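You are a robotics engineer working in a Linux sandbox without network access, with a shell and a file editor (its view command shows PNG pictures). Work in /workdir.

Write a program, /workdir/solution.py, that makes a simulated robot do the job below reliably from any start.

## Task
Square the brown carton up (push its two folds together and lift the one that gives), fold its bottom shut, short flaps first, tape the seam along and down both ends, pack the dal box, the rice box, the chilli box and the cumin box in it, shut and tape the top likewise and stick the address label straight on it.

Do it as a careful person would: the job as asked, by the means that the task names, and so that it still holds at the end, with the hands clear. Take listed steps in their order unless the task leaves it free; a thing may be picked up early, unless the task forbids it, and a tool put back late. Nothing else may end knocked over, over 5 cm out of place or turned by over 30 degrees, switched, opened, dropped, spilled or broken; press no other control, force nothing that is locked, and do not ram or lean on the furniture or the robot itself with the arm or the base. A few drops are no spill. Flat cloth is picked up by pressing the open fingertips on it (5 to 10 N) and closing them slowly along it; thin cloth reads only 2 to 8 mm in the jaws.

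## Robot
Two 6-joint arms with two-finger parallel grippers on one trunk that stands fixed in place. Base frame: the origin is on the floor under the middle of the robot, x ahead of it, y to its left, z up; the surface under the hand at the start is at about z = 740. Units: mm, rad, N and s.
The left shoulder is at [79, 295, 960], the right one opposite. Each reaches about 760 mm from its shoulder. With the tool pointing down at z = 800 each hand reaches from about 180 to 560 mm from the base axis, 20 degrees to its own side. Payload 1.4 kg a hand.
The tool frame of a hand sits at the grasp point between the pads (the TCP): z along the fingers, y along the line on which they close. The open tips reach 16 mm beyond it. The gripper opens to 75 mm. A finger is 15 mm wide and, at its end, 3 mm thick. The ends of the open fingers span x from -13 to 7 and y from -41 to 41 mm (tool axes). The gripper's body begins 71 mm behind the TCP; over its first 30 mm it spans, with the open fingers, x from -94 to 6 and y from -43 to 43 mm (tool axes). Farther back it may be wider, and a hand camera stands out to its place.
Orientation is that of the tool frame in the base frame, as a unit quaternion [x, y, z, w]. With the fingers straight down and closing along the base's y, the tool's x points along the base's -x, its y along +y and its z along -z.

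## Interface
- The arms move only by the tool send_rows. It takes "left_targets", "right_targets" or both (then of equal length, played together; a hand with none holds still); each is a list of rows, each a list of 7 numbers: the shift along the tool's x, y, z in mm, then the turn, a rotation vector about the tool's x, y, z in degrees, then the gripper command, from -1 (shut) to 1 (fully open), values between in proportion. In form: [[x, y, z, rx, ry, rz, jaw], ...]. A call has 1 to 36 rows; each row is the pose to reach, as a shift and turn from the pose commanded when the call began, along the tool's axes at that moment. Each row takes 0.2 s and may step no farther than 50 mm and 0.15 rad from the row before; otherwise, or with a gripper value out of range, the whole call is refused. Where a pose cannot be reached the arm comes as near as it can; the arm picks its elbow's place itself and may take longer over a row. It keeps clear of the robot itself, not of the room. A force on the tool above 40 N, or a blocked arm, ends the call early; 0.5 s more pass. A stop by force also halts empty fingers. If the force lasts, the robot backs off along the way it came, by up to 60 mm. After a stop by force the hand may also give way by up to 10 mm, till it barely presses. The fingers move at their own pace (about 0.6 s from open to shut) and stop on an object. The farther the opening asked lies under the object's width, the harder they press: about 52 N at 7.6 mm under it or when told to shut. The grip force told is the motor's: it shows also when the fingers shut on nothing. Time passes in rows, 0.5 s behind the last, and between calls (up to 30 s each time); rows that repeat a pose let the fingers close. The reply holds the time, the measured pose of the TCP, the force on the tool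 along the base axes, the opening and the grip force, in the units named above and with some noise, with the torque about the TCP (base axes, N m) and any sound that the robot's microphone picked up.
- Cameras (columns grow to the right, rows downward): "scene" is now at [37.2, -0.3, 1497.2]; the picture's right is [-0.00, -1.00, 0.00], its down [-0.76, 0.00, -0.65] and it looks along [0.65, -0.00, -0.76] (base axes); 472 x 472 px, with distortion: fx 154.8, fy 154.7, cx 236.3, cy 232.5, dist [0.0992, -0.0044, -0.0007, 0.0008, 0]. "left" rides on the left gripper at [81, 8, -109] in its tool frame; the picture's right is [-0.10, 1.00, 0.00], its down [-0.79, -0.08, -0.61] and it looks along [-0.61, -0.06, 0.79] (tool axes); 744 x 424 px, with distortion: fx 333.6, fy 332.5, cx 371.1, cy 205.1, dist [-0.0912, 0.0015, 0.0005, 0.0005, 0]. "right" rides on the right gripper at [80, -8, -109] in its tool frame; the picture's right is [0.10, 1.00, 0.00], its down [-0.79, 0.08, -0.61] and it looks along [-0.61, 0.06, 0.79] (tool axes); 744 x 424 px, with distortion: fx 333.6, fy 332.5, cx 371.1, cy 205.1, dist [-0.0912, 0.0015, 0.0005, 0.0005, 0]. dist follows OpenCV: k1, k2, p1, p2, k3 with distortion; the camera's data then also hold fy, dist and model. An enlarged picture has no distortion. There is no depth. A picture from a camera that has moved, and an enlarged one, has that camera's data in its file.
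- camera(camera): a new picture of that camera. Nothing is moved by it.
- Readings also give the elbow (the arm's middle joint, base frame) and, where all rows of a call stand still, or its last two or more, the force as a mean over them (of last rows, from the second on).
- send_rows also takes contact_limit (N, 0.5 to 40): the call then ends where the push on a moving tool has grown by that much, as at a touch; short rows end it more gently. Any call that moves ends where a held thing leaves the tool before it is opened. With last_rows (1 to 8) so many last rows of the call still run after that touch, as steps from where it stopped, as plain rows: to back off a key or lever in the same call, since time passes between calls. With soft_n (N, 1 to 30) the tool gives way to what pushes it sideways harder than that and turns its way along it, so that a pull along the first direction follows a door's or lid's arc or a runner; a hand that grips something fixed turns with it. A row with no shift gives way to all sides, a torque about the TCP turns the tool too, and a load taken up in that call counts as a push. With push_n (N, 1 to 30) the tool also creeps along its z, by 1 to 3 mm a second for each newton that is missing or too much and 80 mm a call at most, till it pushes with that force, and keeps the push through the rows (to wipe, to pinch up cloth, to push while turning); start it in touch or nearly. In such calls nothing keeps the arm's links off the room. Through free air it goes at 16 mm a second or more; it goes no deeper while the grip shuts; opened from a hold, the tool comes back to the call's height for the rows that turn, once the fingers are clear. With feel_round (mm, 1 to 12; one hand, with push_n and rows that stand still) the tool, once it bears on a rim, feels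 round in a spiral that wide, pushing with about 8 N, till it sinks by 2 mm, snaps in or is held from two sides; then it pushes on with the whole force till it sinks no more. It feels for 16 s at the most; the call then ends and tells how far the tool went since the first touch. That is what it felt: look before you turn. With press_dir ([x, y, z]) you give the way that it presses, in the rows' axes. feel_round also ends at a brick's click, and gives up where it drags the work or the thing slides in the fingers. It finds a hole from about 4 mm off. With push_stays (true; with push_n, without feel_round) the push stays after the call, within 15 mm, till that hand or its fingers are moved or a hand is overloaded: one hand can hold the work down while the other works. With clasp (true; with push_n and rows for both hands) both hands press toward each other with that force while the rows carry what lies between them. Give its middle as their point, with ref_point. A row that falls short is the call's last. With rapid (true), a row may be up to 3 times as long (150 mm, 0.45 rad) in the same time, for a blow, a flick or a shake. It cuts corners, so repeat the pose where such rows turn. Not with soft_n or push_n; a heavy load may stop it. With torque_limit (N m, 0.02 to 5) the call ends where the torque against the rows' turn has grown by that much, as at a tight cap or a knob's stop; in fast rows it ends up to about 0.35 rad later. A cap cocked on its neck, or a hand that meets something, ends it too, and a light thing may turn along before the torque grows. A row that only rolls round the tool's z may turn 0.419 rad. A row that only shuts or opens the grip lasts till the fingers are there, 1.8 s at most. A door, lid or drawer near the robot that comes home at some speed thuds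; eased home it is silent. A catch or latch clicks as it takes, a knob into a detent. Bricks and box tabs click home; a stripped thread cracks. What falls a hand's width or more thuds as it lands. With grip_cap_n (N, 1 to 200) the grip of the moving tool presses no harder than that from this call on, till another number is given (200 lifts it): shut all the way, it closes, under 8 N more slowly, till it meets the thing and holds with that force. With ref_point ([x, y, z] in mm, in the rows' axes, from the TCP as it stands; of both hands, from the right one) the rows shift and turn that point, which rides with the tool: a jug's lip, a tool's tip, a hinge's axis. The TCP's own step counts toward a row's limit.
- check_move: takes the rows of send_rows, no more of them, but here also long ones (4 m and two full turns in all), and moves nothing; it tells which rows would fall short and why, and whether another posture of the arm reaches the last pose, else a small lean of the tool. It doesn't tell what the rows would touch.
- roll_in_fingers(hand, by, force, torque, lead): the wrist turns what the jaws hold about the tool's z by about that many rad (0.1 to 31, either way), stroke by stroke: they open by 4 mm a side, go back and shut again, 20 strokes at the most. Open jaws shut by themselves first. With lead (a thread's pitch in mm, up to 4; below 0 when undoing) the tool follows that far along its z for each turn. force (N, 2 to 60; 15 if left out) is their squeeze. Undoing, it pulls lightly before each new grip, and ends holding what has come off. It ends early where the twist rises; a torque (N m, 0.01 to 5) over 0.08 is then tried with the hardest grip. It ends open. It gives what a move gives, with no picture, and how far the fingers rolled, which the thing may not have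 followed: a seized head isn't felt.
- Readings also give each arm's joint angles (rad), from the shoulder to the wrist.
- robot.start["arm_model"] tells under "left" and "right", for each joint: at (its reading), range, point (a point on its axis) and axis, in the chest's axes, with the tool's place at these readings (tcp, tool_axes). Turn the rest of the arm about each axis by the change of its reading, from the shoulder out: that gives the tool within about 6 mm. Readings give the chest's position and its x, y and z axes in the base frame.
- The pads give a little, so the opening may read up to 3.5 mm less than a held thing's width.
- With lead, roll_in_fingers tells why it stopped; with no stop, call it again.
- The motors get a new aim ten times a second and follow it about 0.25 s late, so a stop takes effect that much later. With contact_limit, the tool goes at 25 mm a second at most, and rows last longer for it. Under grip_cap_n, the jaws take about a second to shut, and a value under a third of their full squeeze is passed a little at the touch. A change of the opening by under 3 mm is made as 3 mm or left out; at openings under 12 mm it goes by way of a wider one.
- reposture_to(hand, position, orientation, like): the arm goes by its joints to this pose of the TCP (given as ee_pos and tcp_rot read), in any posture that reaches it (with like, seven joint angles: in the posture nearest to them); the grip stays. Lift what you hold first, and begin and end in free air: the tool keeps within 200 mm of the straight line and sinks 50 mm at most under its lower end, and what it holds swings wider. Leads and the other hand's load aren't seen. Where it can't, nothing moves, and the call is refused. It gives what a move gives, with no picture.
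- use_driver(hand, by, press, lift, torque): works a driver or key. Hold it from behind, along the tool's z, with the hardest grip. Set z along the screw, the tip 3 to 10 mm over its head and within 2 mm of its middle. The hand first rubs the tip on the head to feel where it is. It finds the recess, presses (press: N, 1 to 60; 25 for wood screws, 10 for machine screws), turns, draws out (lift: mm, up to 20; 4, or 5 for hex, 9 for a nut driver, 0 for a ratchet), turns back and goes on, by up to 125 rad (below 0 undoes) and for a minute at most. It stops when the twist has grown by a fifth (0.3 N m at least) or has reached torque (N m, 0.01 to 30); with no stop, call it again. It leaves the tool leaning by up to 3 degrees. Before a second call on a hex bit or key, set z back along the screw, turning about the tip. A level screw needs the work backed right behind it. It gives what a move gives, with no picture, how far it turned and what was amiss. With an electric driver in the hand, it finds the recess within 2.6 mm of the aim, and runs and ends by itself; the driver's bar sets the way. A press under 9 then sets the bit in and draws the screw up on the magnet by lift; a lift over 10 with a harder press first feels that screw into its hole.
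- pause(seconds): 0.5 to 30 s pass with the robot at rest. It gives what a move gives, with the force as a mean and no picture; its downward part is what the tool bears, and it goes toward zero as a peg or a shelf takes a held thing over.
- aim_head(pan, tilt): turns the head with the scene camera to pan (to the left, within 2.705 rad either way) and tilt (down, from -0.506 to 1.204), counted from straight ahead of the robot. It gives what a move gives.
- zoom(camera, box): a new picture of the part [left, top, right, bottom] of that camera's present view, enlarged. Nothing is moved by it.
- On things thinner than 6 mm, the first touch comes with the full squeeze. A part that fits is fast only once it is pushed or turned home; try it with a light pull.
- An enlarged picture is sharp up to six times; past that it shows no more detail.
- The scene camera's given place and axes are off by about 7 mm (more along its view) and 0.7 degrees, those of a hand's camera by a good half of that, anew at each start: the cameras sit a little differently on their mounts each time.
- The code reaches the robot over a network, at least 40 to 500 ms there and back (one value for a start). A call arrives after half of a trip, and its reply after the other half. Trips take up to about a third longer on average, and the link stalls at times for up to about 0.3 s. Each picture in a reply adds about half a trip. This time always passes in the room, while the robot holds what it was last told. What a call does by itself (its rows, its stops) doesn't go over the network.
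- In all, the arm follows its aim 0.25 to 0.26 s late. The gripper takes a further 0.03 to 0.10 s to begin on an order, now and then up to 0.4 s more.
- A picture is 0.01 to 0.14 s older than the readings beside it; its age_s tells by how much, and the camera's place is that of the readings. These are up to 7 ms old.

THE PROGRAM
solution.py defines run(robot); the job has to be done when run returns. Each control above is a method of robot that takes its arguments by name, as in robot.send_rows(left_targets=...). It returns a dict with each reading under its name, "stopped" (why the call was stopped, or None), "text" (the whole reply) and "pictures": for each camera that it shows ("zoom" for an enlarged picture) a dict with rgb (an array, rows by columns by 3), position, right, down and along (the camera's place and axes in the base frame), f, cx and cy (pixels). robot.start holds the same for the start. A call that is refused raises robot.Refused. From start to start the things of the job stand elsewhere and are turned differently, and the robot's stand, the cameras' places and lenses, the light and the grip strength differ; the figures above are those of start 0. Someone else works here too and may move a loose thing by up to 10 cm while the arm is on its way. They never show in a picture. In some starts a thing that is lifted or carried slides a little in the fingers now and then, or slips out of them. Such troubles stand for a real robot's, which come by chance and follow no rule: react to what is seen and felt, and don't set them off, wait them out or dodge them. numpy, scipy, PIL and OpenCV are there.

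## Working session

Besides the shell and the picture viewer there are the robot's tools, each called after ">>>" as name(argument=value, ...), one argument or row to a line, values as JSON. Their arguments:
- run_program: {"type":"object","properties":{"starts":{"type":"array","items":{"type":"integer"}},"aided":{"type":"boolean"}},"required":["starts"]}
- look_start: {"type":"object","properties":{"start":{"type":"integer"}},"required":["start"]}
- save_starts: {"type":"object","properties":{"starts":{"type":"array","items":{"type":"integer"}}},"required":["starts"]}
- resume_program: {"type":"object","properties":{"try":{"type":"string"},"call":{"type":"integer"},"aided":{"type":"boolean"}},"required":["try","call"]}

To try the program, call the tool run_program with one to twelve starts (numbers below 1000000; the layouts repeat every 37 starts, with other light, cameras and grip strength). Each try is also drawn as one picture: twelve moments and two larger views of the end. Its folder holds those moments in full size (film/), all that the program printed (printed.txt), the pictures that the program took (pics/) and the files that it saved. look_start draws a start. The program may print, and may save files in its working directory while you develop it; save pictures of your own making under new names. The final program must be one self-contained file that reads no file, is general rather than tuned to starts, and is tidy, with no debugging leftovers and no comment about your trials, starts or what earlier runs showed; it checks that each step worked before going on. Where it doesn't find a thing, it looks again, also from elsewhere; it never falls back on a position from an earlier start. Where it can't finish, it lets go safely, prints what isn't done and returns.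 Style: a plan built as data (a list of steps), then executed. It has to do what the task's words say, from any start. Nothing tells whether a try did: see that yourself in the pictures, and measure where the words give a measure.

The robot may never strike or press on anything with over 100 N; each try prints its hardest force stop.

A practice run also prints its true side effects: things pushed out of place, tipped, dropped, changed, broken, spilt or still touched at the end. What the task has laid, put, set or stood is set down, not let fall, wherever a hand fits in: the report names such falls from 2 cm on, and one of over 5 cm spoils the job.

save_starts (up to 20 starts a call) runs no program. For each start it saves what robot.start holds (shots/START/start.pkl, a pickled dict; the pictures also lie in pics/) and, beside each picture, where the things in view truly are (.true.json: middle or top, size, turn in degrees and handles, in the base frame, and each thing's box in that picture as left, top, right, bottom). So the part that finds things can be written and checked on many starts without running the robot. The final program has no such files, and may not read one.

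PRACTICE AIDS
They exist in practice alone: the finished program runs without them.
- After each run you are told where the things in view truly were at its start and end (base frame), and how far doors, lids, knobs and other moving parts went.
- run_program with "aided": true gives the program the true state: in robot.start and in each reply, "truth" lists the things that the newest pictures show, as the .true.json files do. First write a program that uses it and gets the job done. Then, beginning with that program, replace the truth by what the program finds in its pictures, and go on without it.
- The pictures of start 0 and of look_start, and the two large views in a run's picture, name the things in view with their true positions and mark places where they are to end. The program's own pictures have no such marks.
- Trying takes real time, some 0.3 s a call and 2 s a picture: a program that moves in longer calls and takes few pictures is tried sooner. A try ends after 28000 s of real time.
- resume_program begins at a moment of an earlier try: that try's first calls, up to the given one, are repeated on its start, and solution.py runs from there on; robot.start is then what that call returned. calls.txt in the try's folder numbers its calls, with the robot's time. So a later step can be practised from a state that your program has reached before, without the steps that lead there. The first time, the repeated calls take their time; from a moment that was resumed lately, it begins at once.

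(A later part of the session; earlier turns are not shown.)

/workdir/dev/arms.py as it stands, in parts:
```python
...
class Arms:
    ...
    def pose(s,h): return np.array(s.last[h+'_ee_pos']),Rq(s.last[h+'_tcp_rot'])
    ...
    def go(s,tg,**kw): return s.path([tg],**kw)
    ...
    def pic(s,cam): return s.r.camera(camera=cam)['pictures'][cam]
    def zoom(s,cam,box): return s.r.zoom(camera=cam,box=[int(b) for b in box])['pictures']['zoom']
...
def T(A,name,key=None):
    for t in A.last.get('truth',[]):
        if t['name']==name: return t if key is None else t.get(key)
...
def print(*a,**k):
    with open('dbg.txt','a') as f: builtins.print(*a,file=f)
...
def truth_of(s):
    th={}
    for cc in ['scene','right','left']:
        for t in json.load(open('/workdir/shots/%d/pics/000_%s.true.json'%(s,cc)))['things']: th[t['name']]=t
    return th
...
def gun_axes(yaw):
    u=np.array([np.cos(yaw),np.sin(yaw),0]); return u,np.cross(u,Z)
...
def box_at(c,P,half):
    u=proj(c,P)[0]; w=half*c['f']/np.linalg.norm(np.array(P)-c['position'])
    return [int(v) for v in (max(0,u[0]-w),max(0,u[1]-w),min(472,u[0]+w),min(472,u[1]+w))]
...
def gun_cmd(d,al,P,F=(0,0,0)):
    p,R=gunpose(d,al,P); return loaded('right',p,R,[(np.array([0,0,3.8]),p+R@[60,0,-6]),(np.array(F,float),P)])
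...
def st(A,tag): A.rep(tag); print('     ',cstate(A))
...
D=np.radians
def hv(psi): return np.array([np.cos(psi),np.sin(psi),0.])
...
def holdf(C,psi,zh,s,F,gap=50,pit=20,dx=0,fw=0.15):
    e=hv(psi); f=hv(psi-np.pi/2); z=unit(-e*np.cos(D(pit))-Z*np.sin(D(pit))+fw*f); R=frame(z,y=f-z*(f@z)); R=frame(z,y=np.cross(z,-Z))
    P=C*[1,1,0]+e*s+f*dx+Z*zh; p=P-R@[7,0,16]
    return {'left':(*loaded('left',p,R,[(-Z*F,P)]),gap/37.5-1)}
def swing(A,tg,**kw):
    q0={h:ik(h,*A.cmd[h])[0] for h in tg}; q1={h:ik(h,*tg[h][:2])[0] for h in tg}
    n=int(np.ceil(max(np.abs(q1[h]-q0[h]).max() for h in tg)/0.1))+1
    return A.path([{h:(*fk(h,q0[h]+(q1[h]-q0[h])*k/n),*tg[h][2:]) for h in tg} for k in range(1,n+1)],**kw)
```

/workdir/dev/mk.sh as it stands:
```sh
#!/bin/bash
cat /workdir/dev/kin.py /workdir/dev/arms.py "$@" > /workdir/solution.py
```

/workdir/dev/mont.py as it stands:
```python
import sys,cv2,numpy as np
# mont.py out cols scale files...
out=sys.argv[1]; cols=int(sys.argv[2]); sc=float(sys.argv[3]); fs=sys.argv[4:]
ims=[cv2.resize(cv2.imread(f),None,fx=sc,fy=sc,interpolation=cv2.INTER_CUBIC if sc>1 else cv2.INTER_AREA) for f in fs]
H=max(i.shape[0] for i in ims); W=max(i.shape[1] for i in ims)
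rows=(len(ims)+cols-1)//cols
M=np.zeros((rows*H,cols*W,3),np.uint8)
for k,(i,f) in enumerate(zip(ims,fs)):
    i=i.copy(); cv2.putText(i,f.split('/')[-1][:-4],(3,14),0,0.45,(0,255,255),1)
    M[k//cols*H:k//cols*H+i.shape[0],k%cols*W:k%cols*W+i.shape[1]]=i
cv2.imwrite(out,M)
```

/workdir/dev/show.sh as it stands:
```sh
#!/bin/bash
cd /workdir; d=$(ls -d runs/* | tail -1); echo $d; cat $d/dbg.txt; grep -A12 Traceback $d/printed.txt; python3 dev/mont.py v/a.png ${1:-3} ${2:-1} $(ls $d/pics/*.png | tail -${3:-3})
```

View /workdir/v/a.png

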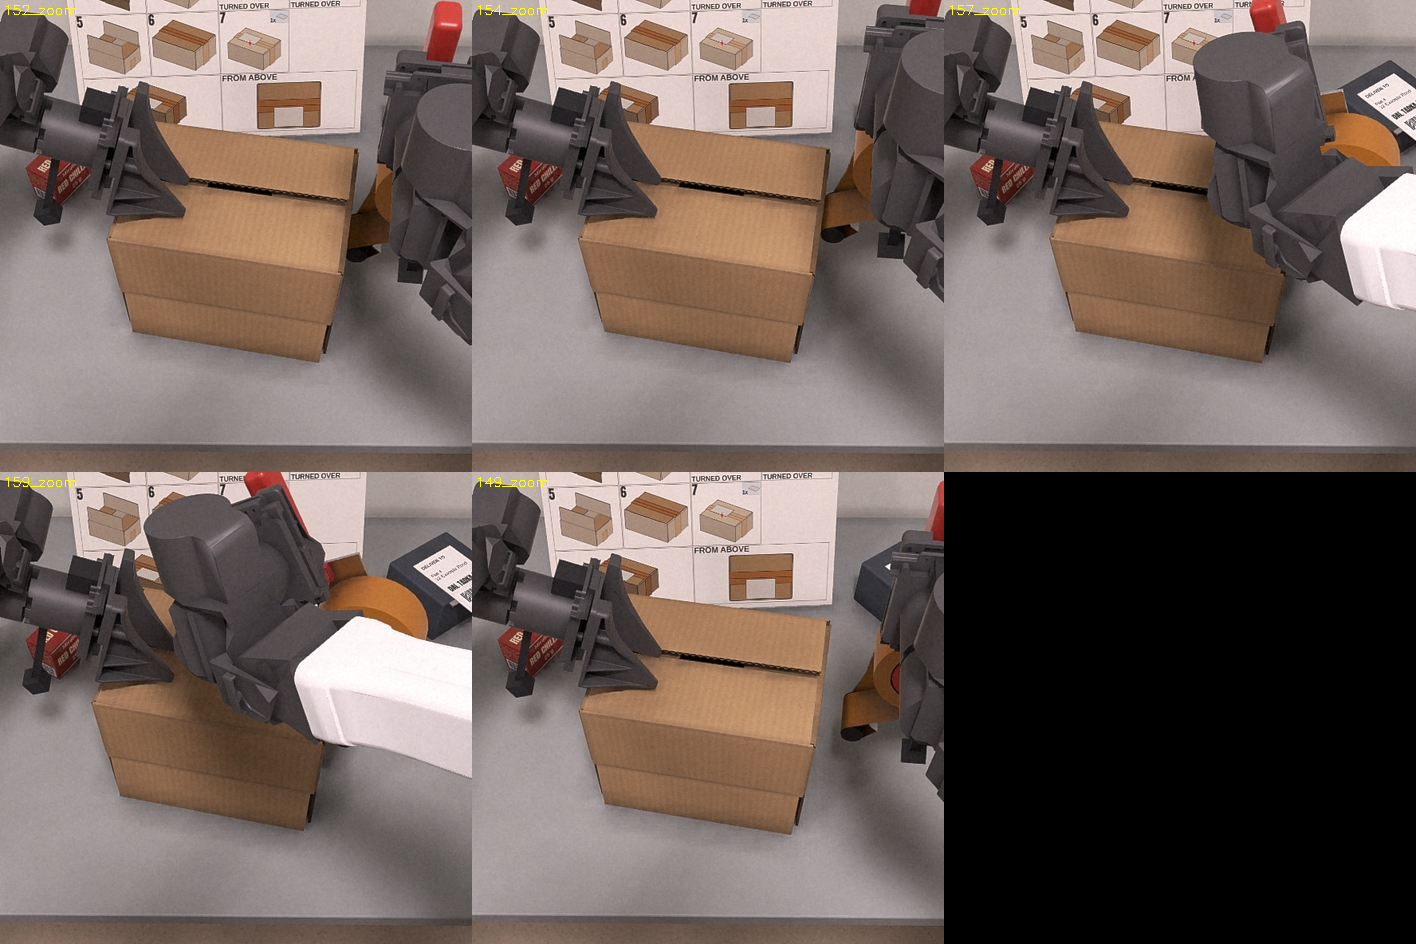

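```bash
cd /workdir; python3 dev/mont.py v/a.png 2 1 runs/005_start0/pics/0{04,07,11,14}_zoom.png; python3 dev/mont.py v/b.png 2 1.5 runs/004_start0/pics/00{4,5}_zoom.png
```

```text
(no output)
```

View /workdir/v/a.png

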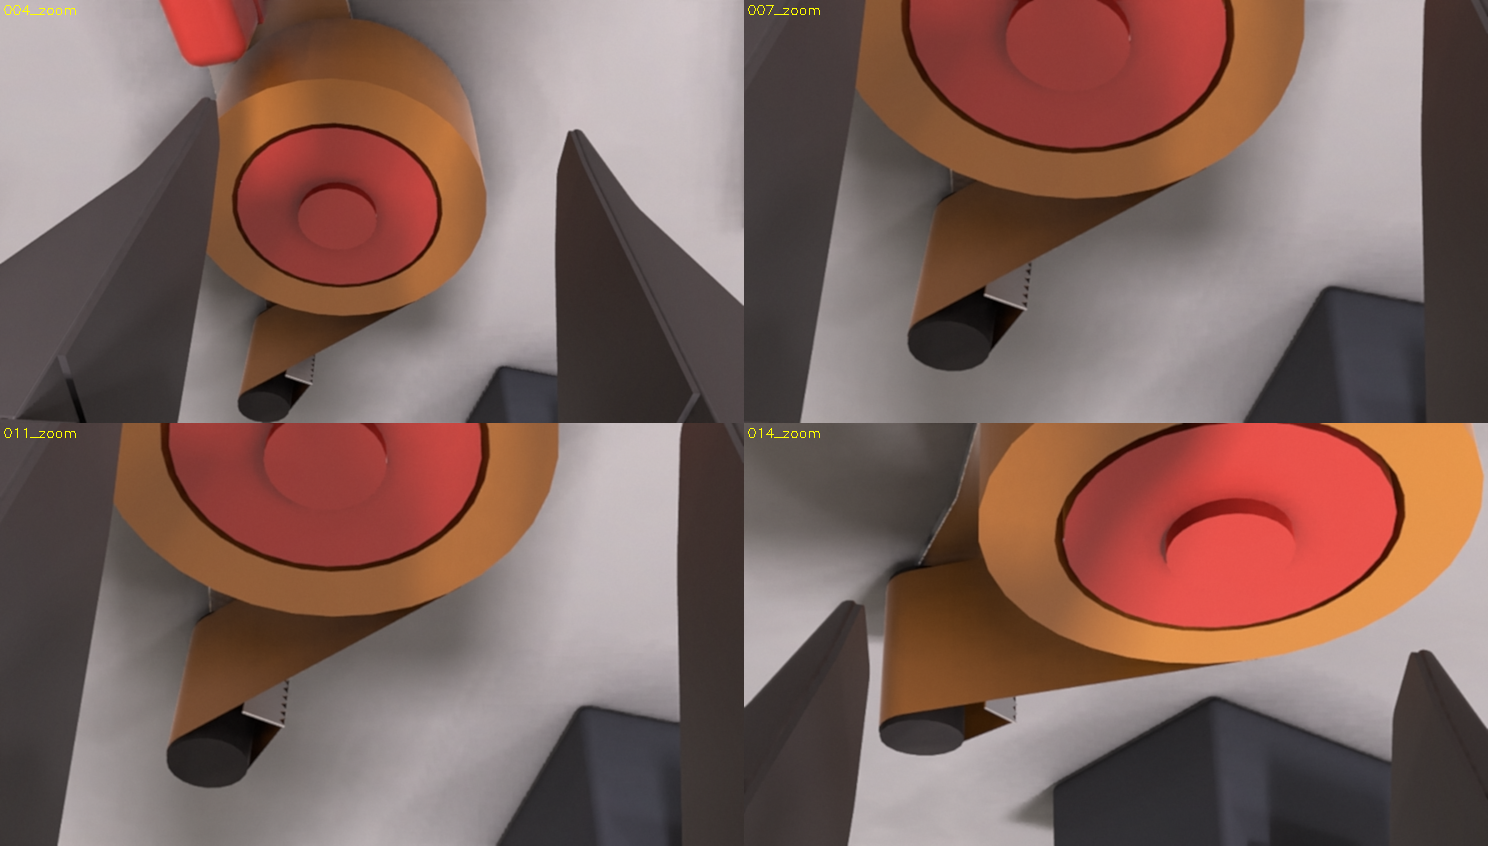

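```bash
cd /workdir; python3 - <<'E'
exec(open('dev/kin.py').read()+open('dev/arms.py').read()); import builtins; print=builtins.print
for s in (0,5,16,20):
    t=truth_of(s)['red tape gun']; u,v=gun_axes(D(t['yaw'])); d=np.array(t['handles'][0])-t['centre']; print(t,d@u,d@v,d[2])
E
cat >> dev/arms.py <<'E'
def gun_true(A):
    """true roller place, alpha and lean from the aid"""
    from scipy.optimize import least_squares
    t=T(A,'red tape gun')
    if t is None or 'handles' not in t: return None
    p,R=A.pose('right'); u0,w0=R[:,0],-R[:,2]; G0=np.column_stack([u0,np.cross(u0,w0),w0]); c=np.array(t['centre'],float)
    def f(x):
        G=Rot.from_rotvec(x).as_matrix()@G0
        return np.r_[G@HND-(t['handles'][0]-c),1.5*(np.degrees(np.arccos(G[2,2]))-t['tilt']),(G[:2,0]@[-np.sin(D(t['yaw'])),np.cos(D(t['yaw']))])*90,x*2]
    x=least_squares(f,np.zeros(3)).x; G=Rot.from_rotvec(x).as_matrix()@G0
    return c+G@[141,50,0],np.degrees(x),p+G0@[196,33,6]
HND=np.array([-92,17,-17.])
def gst(A,tag,C,d):
    g=gun_true(A); f=np.cross(d,Z); loc=lambda P:np.array([(P-C)@d,(P-C)@f,P[2]]).round(0)
    st(A,tag)
    if g: print('      roller true',loc(g[0]),'read',loc(g[2]),'rot err',g[1].round(1))
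E
```

```text
Traceback (most recent call last):
  File "<stdin>", line 3, in <module>
KeyError: 'red tape gun'
```

```bash
cd /workdir; python3 - <<'E'
exec(open('dev/kin.py').read()+open('dev/arms.py').read()); import builtins; print=builtins.print
for s in range(14):
    t=truth_of(s).get('red tape gun')
    if t is None or 'handles' not in t: continue
    u,v=gun_axes(D(t['yaw'])); d=np.array(t['handles'][0])-t['centre']; print(t['centre'],t['yaw'],t['tilt'],round(d@u,1),round(d@v,1),d[2])
E
```

```text
[500.0, -304.0, 769.0] 6.0 0 -93.3 17.3 0.0
[436.0, -494.0, 769.0] 12.0 0 -93.6 16.9 0.0
[481.0, -462.0, 769.0] -1.0 0 -93.7 16.6 0.0
[391.0, -361.0, 769.0] 10.0 0 -93.4 17.0 0.0
[383.0, -585.0, 769.0] 3.0 0 -94.1 18.1 0.0
```

```bash
cd /workdir; sed -i 's/HND=np.array(\[-92,17,-17.\])/HND=np.array([-93.5,17,0.])/' dev/arms.py; cat > dev/e16.py <<'E'
def run(robot):
    A=Arms(robot); BOX=A.mem['BOX']; C,psi=np.array([497,0,0.]),D(80); d=hv(psi); f=np.cross(d,Z); off=np.zeros(3)
    g=lambda s,z,al,F=(0,0,0):{'right':gun_cmd(d,al,C+d*s+Z*z+off,F)}
    A.go({'right':(A.cmd['right'][0]+[0,0,40],A.cmd['right'][1])}); swing(A,g(-250,900,0)); A.go(g(-165,890,0),hold=2); A.zoom('scene',BOX); gst(A,'near',C,d)
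    t=gun_true(A)
    if t: off+=C-165*d+890*Z-t[0]
    A.go(g(-165,890,0),hold=2); gst(A,'near2',C,d)
    A.go(g(-134,890,0),step=6,hold=1); A.go(g(-134,890,0,5*d),step=6,hold=2); gst(A,'wall',C,d)
    A.go(g(-134,925,0,5*d),step=6,hold=1); gst(A,'up',C,d)
    A.go(g(-134,948,0,4*d),step=4,hold=1); gst(A,'up2',C,d)
    A.go(g(-105,944,0),step=6,hold=1); gst(A,'over',C,d)
    A.go(g(-105,941,5,-8*Z),step=6,hold=1); gst(A,'top',C,d)
    A.go(g(-30,941,5,-8*Z),step=8,hold=1); gst(A,'mid',C,d); A.zoom('scene',BOX)
    A.go(g(-30,990,5),step=8,hold=1); gst(A,'lift',C,d); A.zoom('scene',BOX)
E
dev/mk.sh dev/e16.py; python3 dev/dry.py 039_start16 107
```

```text
dry ok 29 s
```

>>> resume_program(
  try="039_start16",
  call=107,
  aided=true,
)

```text
start 16: the program ran to its end; ended at 241 s after 15 calls; force stops 0; side effects: kit carton front bottom is still touched; kit gun is still touched; picture: runs/041_start16/film.png
truly, at the start (base frame, mm): dal box middle [372.0, 427.0, 773.0], turned 86.0 degrees; brown carton inside top [401.0, 131.0, 828.0], turned -102.0 degrees; rice box middle [542.0, 328.0, 773.0], turned 105.0 degrees; chilli box middle [669.0, 252.0, 770.0], turned -30.0 degrees; cumin box middle [648.0, 404.0, 770.0], turned -69.0 degrees; address label middle [752.0, -316.0, 815.0], turned -53.0 degrees; brown carton back bottom flap middle [319.0, -26.0, 752.0], turned to 0.0 degrees (shut 90.0, open 0.0); brown carton back wall middle [411.0, -45.0, 752.0], turned to 178.0 degrees (shut 90.0, open 0.0); brown carton left bottom flap middle [364.0, 174.0, 749.0], turned to 0.0 degrees (shut 90.0, open 0.0); brown carton front bottom flap middle [353.0, 141.0, 742.0], turned to 0.0 degrees (shut 90.0, open 0.0); brown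 carton left wall middle [452.0, 156.0, 749.0], turned to 2.0 degrees (shut 90.0, open 0.0); brown carton back top flap middle [503.0, -63.0, 752.0], turned to 0.0 degrees (shut 90.0, open 0.0); brown carton left top flap middle [540.0, 138.0, 749.0], turned to 0.0 degrees (shut 90.0, open 0.0); brown carton front top flap middle [537.0, 103.0, 742.0], turned to 0.0 degrees (shut 90.0, open 0.0); red tape gun middle [477.0, -354.0, 769.0], turned 3.0 degrees
truly, at the end (base frame, mm): brown carton middle [415.0, 22.0, 876.0], turned -100.0 degrees; dal box middle [374.0, 440.0, 773.0], turned 89.0 degrees; brown carton inside top [501.0, 7.0, 920.0], turned -100.0 degrees; rice box middle [474.0, 516.0, 773.0], turned 95.0 degrees; chilli box middle [669.0, 252.0, 770.0], turned -30.0 degrees; cumin box middle [648.0, 404.0, 770.0], turned -69.0 degrees; address label middle [752.0, -316.0, 815.0], turned -53.0 degrees; brown carton left bottom flap middle [514.0, 84.0, 923.0], turned to 90.0 degrees (shut 90.0, open 0.0); brown carton front bottom flap middle [458.0, 14.0, 927.0], turned to 90.3 degrees (shut 90.0, open 0.0); red tape gun middle [491.0, -63.0, 1136.0], turned -103.0 degrees; brown carton left wall middle [521.0, 126.0, 876.0], turned to 89.4 degrees (shut 90.0, open 0.0); brown carton back bottom flap middle [544.0, -2.0, 926.0], turned to 90.3 degrees (shut 90.0, open 0.0); brown carton back wall middle [586.0, -10.0, 875.0], turned to 90.6 degrees (shut 90.0, open 0.0); brown carton right bottom flap middle [488.0, -72.0, 923.0], turned to 90.0 degrees (shut 90.0, open 0.0); brown carton left top flap middle [521.0, 126.0, 786.0], turned to -0.0 degrees (shut 90.0, open 0.0); brown carton front top flap middle [412.0, 22.0, 783.0], turned to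 -3.1 degrees (shut 90.0, open 0.0)
truly, parts that move: brown carton back bottom flap turns from 90 (shut) to 0 (open) degrees: 0 at the start, 0 to 90.3 on the way, 90.3 at the end; brown carton back wall turns from 90 (shut) to 0 (open) degrees: 178 at the start, 90.6 to 178 on the way, 90.6 at the end; brown carton left bottom flap turns from 90 (shut) to 0 (open) degrees: 0 at the start, 0 to 90 on the way, 90 at the end; brown carton front bottom flap turns from 90 (shut) to 0 (open) degrees: 0 at the start, 0 to 90.3 on the way, 90.3 at the end; brown carton left wall turns from 90 (shut) to 0 (open) degrees: 2 at the start, 2 to 89.4 on the way, 89.4 at the end; brown carton back top flap turns from 90 (shut) to 0 (open) degrees: 0 at the start, 0 to 0 on the way, 0 at the end; brown carton left top flap turns from 90 (shut) to 0 (open) degrees: 0 at the start, 0 to 0 on the way, -0 at the end; brown carton front top flap turns from 90 (shut) to 0 (open) degrees: 0 at the start, -3.4 to 0 on the way, -3.1 at the end
```

```bash
cd /workdir; dev/show.sh 3 1 3
```

```text
runs/041_start16
restored 205.0 205.0
near t=215 l p[487.  66. 934.] e[ 13.4 -37.1  78.6] r[-13.7  -9.5  -5.3] F[-3.4 -3.1 14.8] g44.2/0 | r p[ 468. -195. 1084.] e[ -3.    0.4 -33.9] r[-2.9  6.1  0.4] F[-0.1 -0.3 -4.1] g21.8/50
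      C:([411,15,876],-100,90) i:([497,0,920],-100,None) lw:89.3 rw:89.3 bw:90.7 lbf:90 rbf:90 fbf:90.3 bbf:84.1 ftf:-3.4
      roller true [-170.   -0.  879.] read [-163.   -3.  888.] rot err [-1.7  1.1 -2.6]
near2 t=218 l p[487.  66. 934.] e[ 13.4 -37.   78.5] r[-13.7  -9.5  -5.3] F[-3.3 -1.4 14.1] g44.2/0 | r p[ 469. -190. 1096.] e[ -2.5  -0.3 -33.5] r[-2.7  5.9  0.1] F[-1.4 -0.6 -5.3] g21.8/50
      C:([411,15,876],-100,90) i:([497,0,920],-100,None) lw:89.3 bw:90.7 lbf:90 rbf:90 fbf:90.3 bbf:84.1 ltf:0 ftf:-3.4
      roller true [-167.    1.  890.] read [-158.   -2.  900.] rot err [-1.9  1.2 -2.3]
  ## None ['heard: rip']
wall t=223 l p[490.  71. 934.] e[ 16.7 -31.7  78.5] r[-13.7  -9.6  -4.6] F[-2.1 -0.1 14.2] g44.2/0 | r p[ 475. -156. 1098.] e[ -1.5 -25.5 -56.1] r[-11.1  10.4  -5.8] F[-0.9 -4.6 -4.1] g21.8/50
      C:([415,21,876],-100,90) i:([500,6,920],-100,None) lw:89.3 bw:90.7 lbf:90 rbf:90 fbf:90.3 bbf:84.1 ltf:-0 ftf:-3.3
      roller true [-131.   -2.  892.] read [-117.   -0.  904.] rot err [-2.9  1.9  2.2]
  ## None ['heard: rip']
up t=225 l p[490.  71. 934.] e[ 16.7 -31.7  78.5] r[-13.7  -9.7  -4.6] F[-1.8 -0.3 13.5] g44.2/0 | r p[ 477. -154. 1128.] e[  1.7 -22.9 -60.4] r[-11.5  10.9  -5.6] F[-1.  -4.5 -6. ] g21.8/50
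      C:([415,21,876],-100,90) i:([500,6,920],-100,None) lw:89.3 bw:90.7 lbf:90 rbf:90 fbf:90.3 bbf:84.1 ltf:-0 ftf:-3.3
      roller true [-132.    3.  922.] read [-117.   -0.  933.] rot err [-3.   1.6 -2.6]
up2 t=227 l p[491.  71. 934.] e[ 16.9 -31.5  78.6] r[-13.7  -9.7  -4.6] F[-2.3 -1.  14.2] g44.2/0 | r p[ 478. -137. 1168.] e[  2.9   0.3 -37.9] r[-4.2  6.  -0.3] F[ 0.   1.2 -7.3] g21.8/50
      C:([415,22,876],-100,90) i:([501,7,920],-100,None) lw:89.4 bw:90.6 lbf:90 rbf:90 fbf:90.3 bbf:84 ltf:-0 ftf:-3.2
      roller true [-89.   4. 965.] read [-80.   3. 978.] rot err [-2.5  1.1  1. ]
over t=229 l p[491.  71. 934.] e[ 17.  -31.5  78.5] r[-13.7  -9.7  -4.6] F[-2.5 -1.4 13.1] g44.2/0 | r p[ 480. -132. 1155.] e[ -0.4   0.5 -26.7] r[-2.8  4.1  0.3] F[ 0.1  0.8 -1.9] g21.8/50
      C:([415,22,876],-100,90) i:([501,7,920],-100,None) lw:89.4 bw:90.6 lbf:90 rbf:90 fbf:90.3 bbf:84.1 ltf:-0 ftf:-3.2
      roller true [-106.    5.  949.] read [-96.   2. 959.] rot err [-2.5  1.1 -2.1]
  ## None ['heard: rip']
top t=233 l p[491.  71. 934.] e[ 17.  -31.4  78.5] r[-13.7  -9.7  -4.6] F[-3.2 -0.9 13. ] g44.2/0 | r p[ 481. -115. 1144.] e[ 0.1  2.  28.5] r[ 5.8 -5.2  0.2] F[-1.6 -0.9  3.4] g21.8/50
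      C:([415,22,876],-100,90) i:([501,7,920],-100,None) lw:89.4 bw:90.6 lbf:90 rbf:90 fbf:90.3 bbf:90.3 ltf:-0 ftf:-3.1
      roller true [-111.   -0.  941.] read [-100.   -4.  946.] rot err [-2.4  0.7 -1.2]
  ## None ['heard: rip, rip']
mid t=236 l p[491.  71. 934.] e[ 17.1 -31.4  78.5] r[-13.7  -9.7  -4.6] F[-3.5 -1.2 14.5] g44.2/0 | r p[ 496.  -47. 1144.] e[ 0.4 -3.8 27.6] r[ 3.9 -3.9 -0.8] F[-0.8 -1.3  3.2] g21.8/51
      C:([415,22,876],-100,90) i:([501,7,920],-100,None) lw:89.4 bw:90.6 lbf:90 rbf:90 fbf:90.3 bbf:90.3 ltf:-0 ftf:-3.1
      roller true [-51.   2. 940.] read [-38.  -2. 946.] rot err [-2.6  0.6 -0.4]
lift t=240 l p[491.  72. 934.] e[ 17.1 -31.3  78.6] r[-13.7  -9.7  -4.6] F[-2.5 -0.9 14.3] g44.2/0 | r p[ 497.  -40. 1197.] e[  3.2   4.2 -30.6] r[-3.3  3.8  0.4] F[ 0.1  0.6 -4.8] g21.8/50
      C:([415,22,876],-100,90) i:([501,7,920],-100,None) lw:89.4 bw:90.6 lbf:90 rbf:90 fbf:90.3 bbf:90.3 ltf:-0 ftf:-3.1
      roller true [-32.   6. 990.] read [-21.   1. 999.] rot err [-3.3  0.7 -1.9]
```

View /workdir/runs/041_start16/film.png

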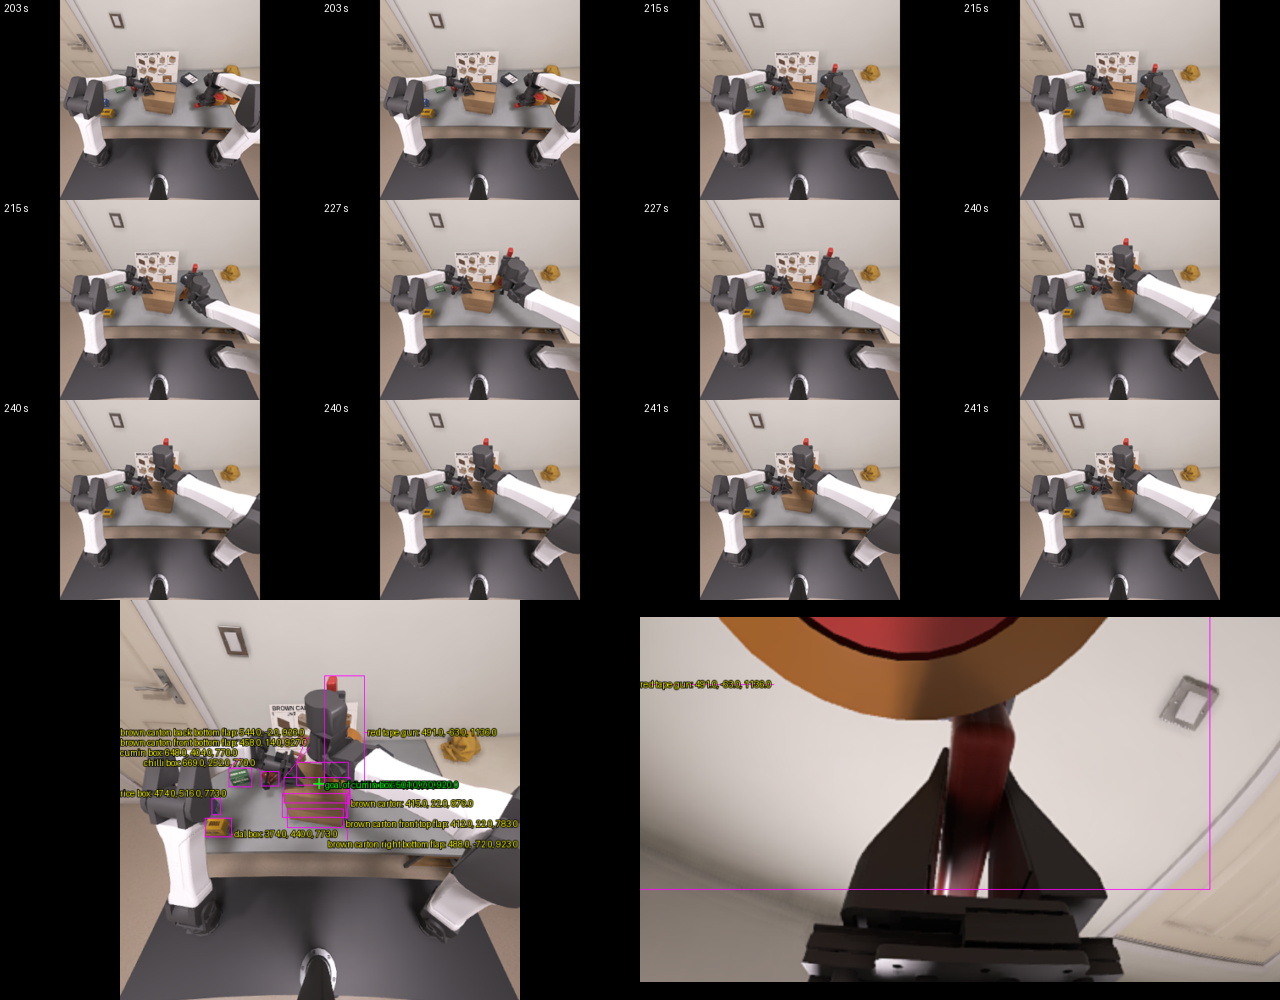

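View /workdir/v/a.png

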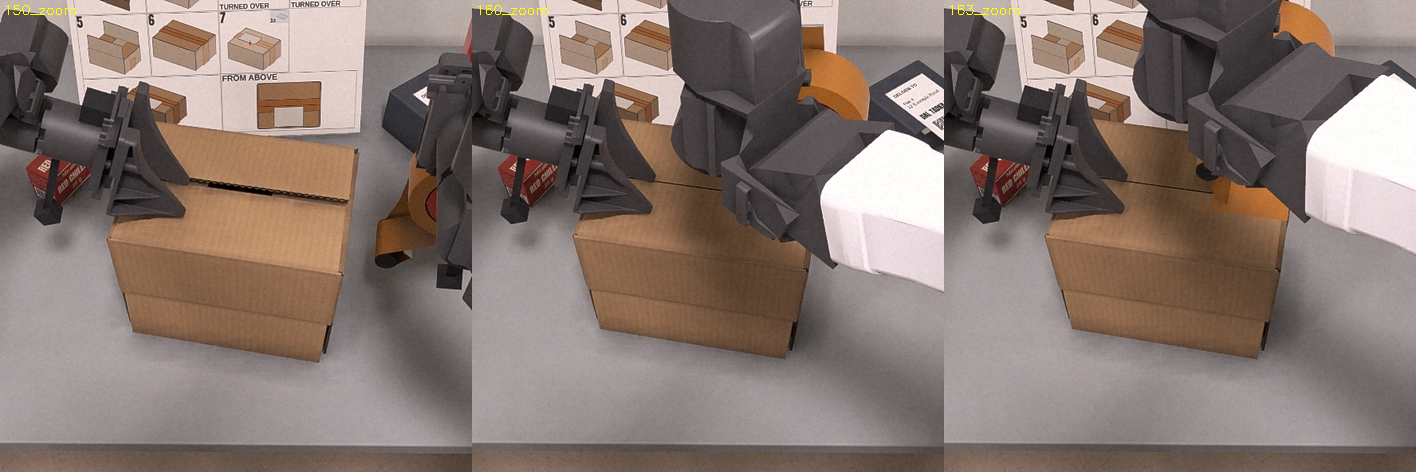

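```bash
cd /workdir; tail -22 runs/041_start16/calls.txt
```

```text
101 192.4 s zoom
102 193.7 s send_rows
103 195.9 s reposture_to
104 198.8 s send_rows
105 200.9 s send_rows
106 203.3 s send_rows
107 205.0 s send_rows
108 206.1 s send_rows
109 213.4 s send_rows
110 215.3 s send_rows
111 215.8 s zoom
112 217.5 s send_rows
113 219.9 s send_rows
114 222.6 s send_rows
115 224.9 s send_rows
116 227.1 s send_rows
117 229.2 s send_rows
118 232.7 s send_rows
119 235.8 s send_rows
120 236.3 s zoom
121 240.3 s send_rows
122 240.8 s zoom
```

```bash
cd /workdir; cat > dev/e17.py <<'E'
def run(robot):
    A=Arms(robot); BOX=A.mem['BOX']; C,psi=np.array([497,0,0.]),D(80); d=hv(psi); f=np.cross(d,Z); off=np.array([1,5,11.])
    g=lambda s,z,al,F=(0,0,0):{'right':gun_cmd(d,al,C+d*s+Z*z+off,F)}
    c=A.pic('scene'); B=box_at(c,[490,-70,930],130)
    A.go(g(-30,1040,5),step=15,hold=1); gst(A,'lift2',C,d); A.zoom('scene',B)
    A.go(g(-130,1060,5),step=15,hold=1); gst(A,'back',C,d); A.zoom('scene',B)
    A.go(g(-300,1060,5),step=25,hold=1); gst(A,'back2',C,d); A.zoom('scene',BOX)
    A.go(holdf(np.array([481,-5,0.]),D(83),1000,45,0,44),step=20,hold=2); gst(A,'free',C,d); A.zoom('scene',B)
E
dev/mk.sh dev/e17.py; python3 dev/dry.py 041_start16 121
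```

```text
dry ok 8 s
```

>>> resume_program(
  try="041_start16",
  call=121,
  aided=true,
)

```text
start 16: the program ran to its end; ended at 254 s after 9 calls; force stops 0; side effects: kit gun is still touched; picture: runs/042_start16/film.png
truly, at the start (base frame, mm): dal box middle [372.0, 427.0, 773.0], turned 86.0 degrees; brown carton inside top [401.0, 131.0, 828.0], turned -102.0 degrees; rice box middle [542.0, 328.0, 773.0], turned 105.0 degrees; chilli box middle [669.0, 252.0, 770.0], turned -30.0 degrees; cumin box middle [648.0, 404.0, 770.0], turned -69.0 degrees; address label middle [752.0, -316.0, 815.0], turned -53.0 degrees; brown carton back bottom flap middle [319.0, -26.0, 752.0], turned to 0.0 degrees (shut 90.0, open 0.0); brown carton back wall middle [411.0, -45.0, 752.0], turned to 178.0 degrees (shut 90.0, open 0.0); brown carton left bottom flap middle [364.0, 174.0, 749.0], turned to 0.0 degrees (shut 90.0, open 0.0); brown carton front bottom flap middle [353.0, 141.0, 742.0], turned to 0.0 degrees (shut 90.0, open 0.0); brown carton left wall middle [452.0, 156.0, 749.0], turned to 2.0 degrees (shut 90.0, open 0.0); brown carton back top flap middle [503.0, -63.0, 752.0], turned to 0.0 degrees (shut 90.0, open 0.0); brown carton left top flap middle [540.0, 138.0, 749.0], turned to 0.0 degrees (shut 90.0, open 0.0); brown carton front top flap middle [537.0, 103.0, 742.0], turned to 0.0 degrees (shut 90.0, open 0.0); red tape gun middle [477.0, -354.0, 769.0], turned 3.0 degrees
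truly, at the end (base frame, mm): brown carton middle [408.0, 23.0, 876.0], turned -100.0 degrees; dal box middle [374.0, 440.0, 773.0], turned 89.0 degrees; brown carton inside top [493.0, 8.0, 921.0], turned -100.0 degrees; rice box middle [474.0, 516.0, 773.0], turned 95.0 degrees; chilli box middle [669.0, 252.0, 770.0], turned -30.0 degrees; cumin box middle [648.0, 404.0, 770.0], turned -69.0 degrees; address label middle [752.0, -316.0, 815.0], turned -53.0 degrees; red tape gun middle [442.0, -329.0, 1206.0], turned -114.0 degrees; brown carton left bottom flap middle [506.0, 85.0, 923.0], turned to 90.0 degrees (shut 90.0, open 0.0); brown carton front bottom flap middle [450.0, 16.0, 927.0], turned to 90.3 degrees (shut 90.0, open 0.0); brown carton back bottom flap middle [536.0, -1.0, 927.0], turned to 90.2 degrees (shut 90.0, open 0.0); brown carton left wall middle [514.0, 127.0, 876.0], turned to 89.4 degrees (shut 90.0, open 0.0); brown carton right bottom flap middle [480.0, -70.0, 923.0], turned to 90.0 degrees (shut 90.0, open 0.0); brown carton back wall middle [579.0, -8.0, 876.0], turned to 90.6 degrees (shut 90.0, open 0.0); brown carton right wall middle [472.0, -113.0, 876.0], turned to 89.4 degrees (shut 90.0, open 0.0); brown carton front top flap middle [409.0, 23.0, 783.0], turned to 1.2 degrees (shut 90.0, open 0.0)
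truly, parts that move: brown carton back bottom flap turns from 90 (shut) to 0 (open) degrees: 0 at the start, 0 to 90.3 on the way, 90.2 at the end; brown carton back wall turns from 90 (shut) to 0 (open) degrees: 178 at the start, 90.6 to 178 on the way, 90.6 at the end; brown carton left bottom flap turns from 90 (shut) to 0 (open) degrees: 0 at the start, 0 to 90 on the way, 90 at the end; brown carton front bottom flap turns from 90 (shut) to 0 (open) degrees: 0 at the start, 0 to 90.3 on the way, 90.3 at the end; brown carton left wall turns from 90 (shut) to 0 (open) degrees: 2 at the start, 2 to 89.4 on the way, 89.4 at the end; brown carton back top flap turns from 90 (shut) to 0 (open) degrees: 0 at the start, 0 to 0 on the way, 0 at the end; brown carton left top flap turns from 90 (shut) to 0 (open) degrees: 0 at the start, 0 to 0 on the way, -0 at the end; brown carton front top flap turns from 90 (shut) to 0 (open) degrees: 0 at the start, -3.4 to 1.2 on the way, 1.2 at the end
```

```bash
cd /workdir; dev/show.sh 2 1.3 4
```

```text
runs/042_start16
restored 240.3 240.3
  ## None ['heard: snap']
lift2 t=243 l p[491.  71. 934.] e[ 17.4 -31.4  78.6] r[-13.7  -9.8  -4.5] F[-2.6 -0.6 14. ] g44.2/0 | r p[ 496.  -41. 1250.] e[  3.2   3.9 -26.4] r[-2.8  3.3  0.2] F[-0.9 -1.3 -5.8] g21.8/50
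      C:([415,22,876],-100,90) i:([501,7,920],-100,None) lw:89.4 rw:89.4 bw:90.6 lbf:90 rbf:90 fbf:90.3 bbf:90.3 ftf:-3.1
      roller true [ -32.    3. 1043.] read [ -21.    1. 1052.] rot err [-3.1  0.9  1.8]
back t=246 l p[491.  72. 934.] e[ 17.4 -31.3  78.6] r[-13.7  -9.8  -4.5] F[-2.5 -0.6 14.7] g44.2/0 | r p[ 479. -138. 1269.] e[  4.5   4.9 -28.8] r[-2.9  4.7 -0. ] F[-0.4 -0.6 -5.3] g21.8/50
      C:([415,22,876],-100,90) i:([501,7,920],-100,None) lw:89.4 rw:89.4 bw:90.6 lbf:90 rbf:90 fbf:90.3 bbf:90.3 ftf:-3
      roller true [-130.   -1. 1062.] read [-121.    0. 1071.] rot err [-2.6  1.4  1.1]
back2 t=249 l p[492.  72. 934.] e[ 17.7 -31.3  78.6] r[-13.7  -9.8  -4.5] F[-2.  -0.6 14. ] g44.2/0 | r p[ 450. -306. 1269.] e[  5.9   1.2 -36. ] r[-0.3  7.  -0. ] F[ 1.4  0.5 -3.3] g21.8/50
      C:([414,22,876],-100,90) i:([500,7,921],-100,None) lw:89.4 rw:89.4 bw:90.6 lbf:90 rbf:90 fbf:90.3 bbf:90.3 ftf:-2.7
      roller true [-299.    1. 1061.] read [-293.    1. 1071.] rot err [-1.1  1.4 -1.3]
free t=253 l p[ 488.   54. 1008.] e[ 1.7  1.3 -3.5] r[0.2 0.4 0.3] F[ 0.9 -0.4  0.3] g44.5/0 | r p[ 450. -306. 1269.] e[  5.9   1.2 -36.1] r[-0.3  7.  -0. ] F[ 1.1  0.2 -3.1] g21.8/49
      C:([408,23,876],-100,90) i:([493,8,921],-100,None) lw:89.4 rw:89.4 bw:90.6 lbf:90 rbf:90 fbf:90.3 bbf:90.2 ltf:-0
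      roller true [-299.    1. 1061.] read [-293.    1. 1071.] rot err [-1.1  1.4 -1.3]
```

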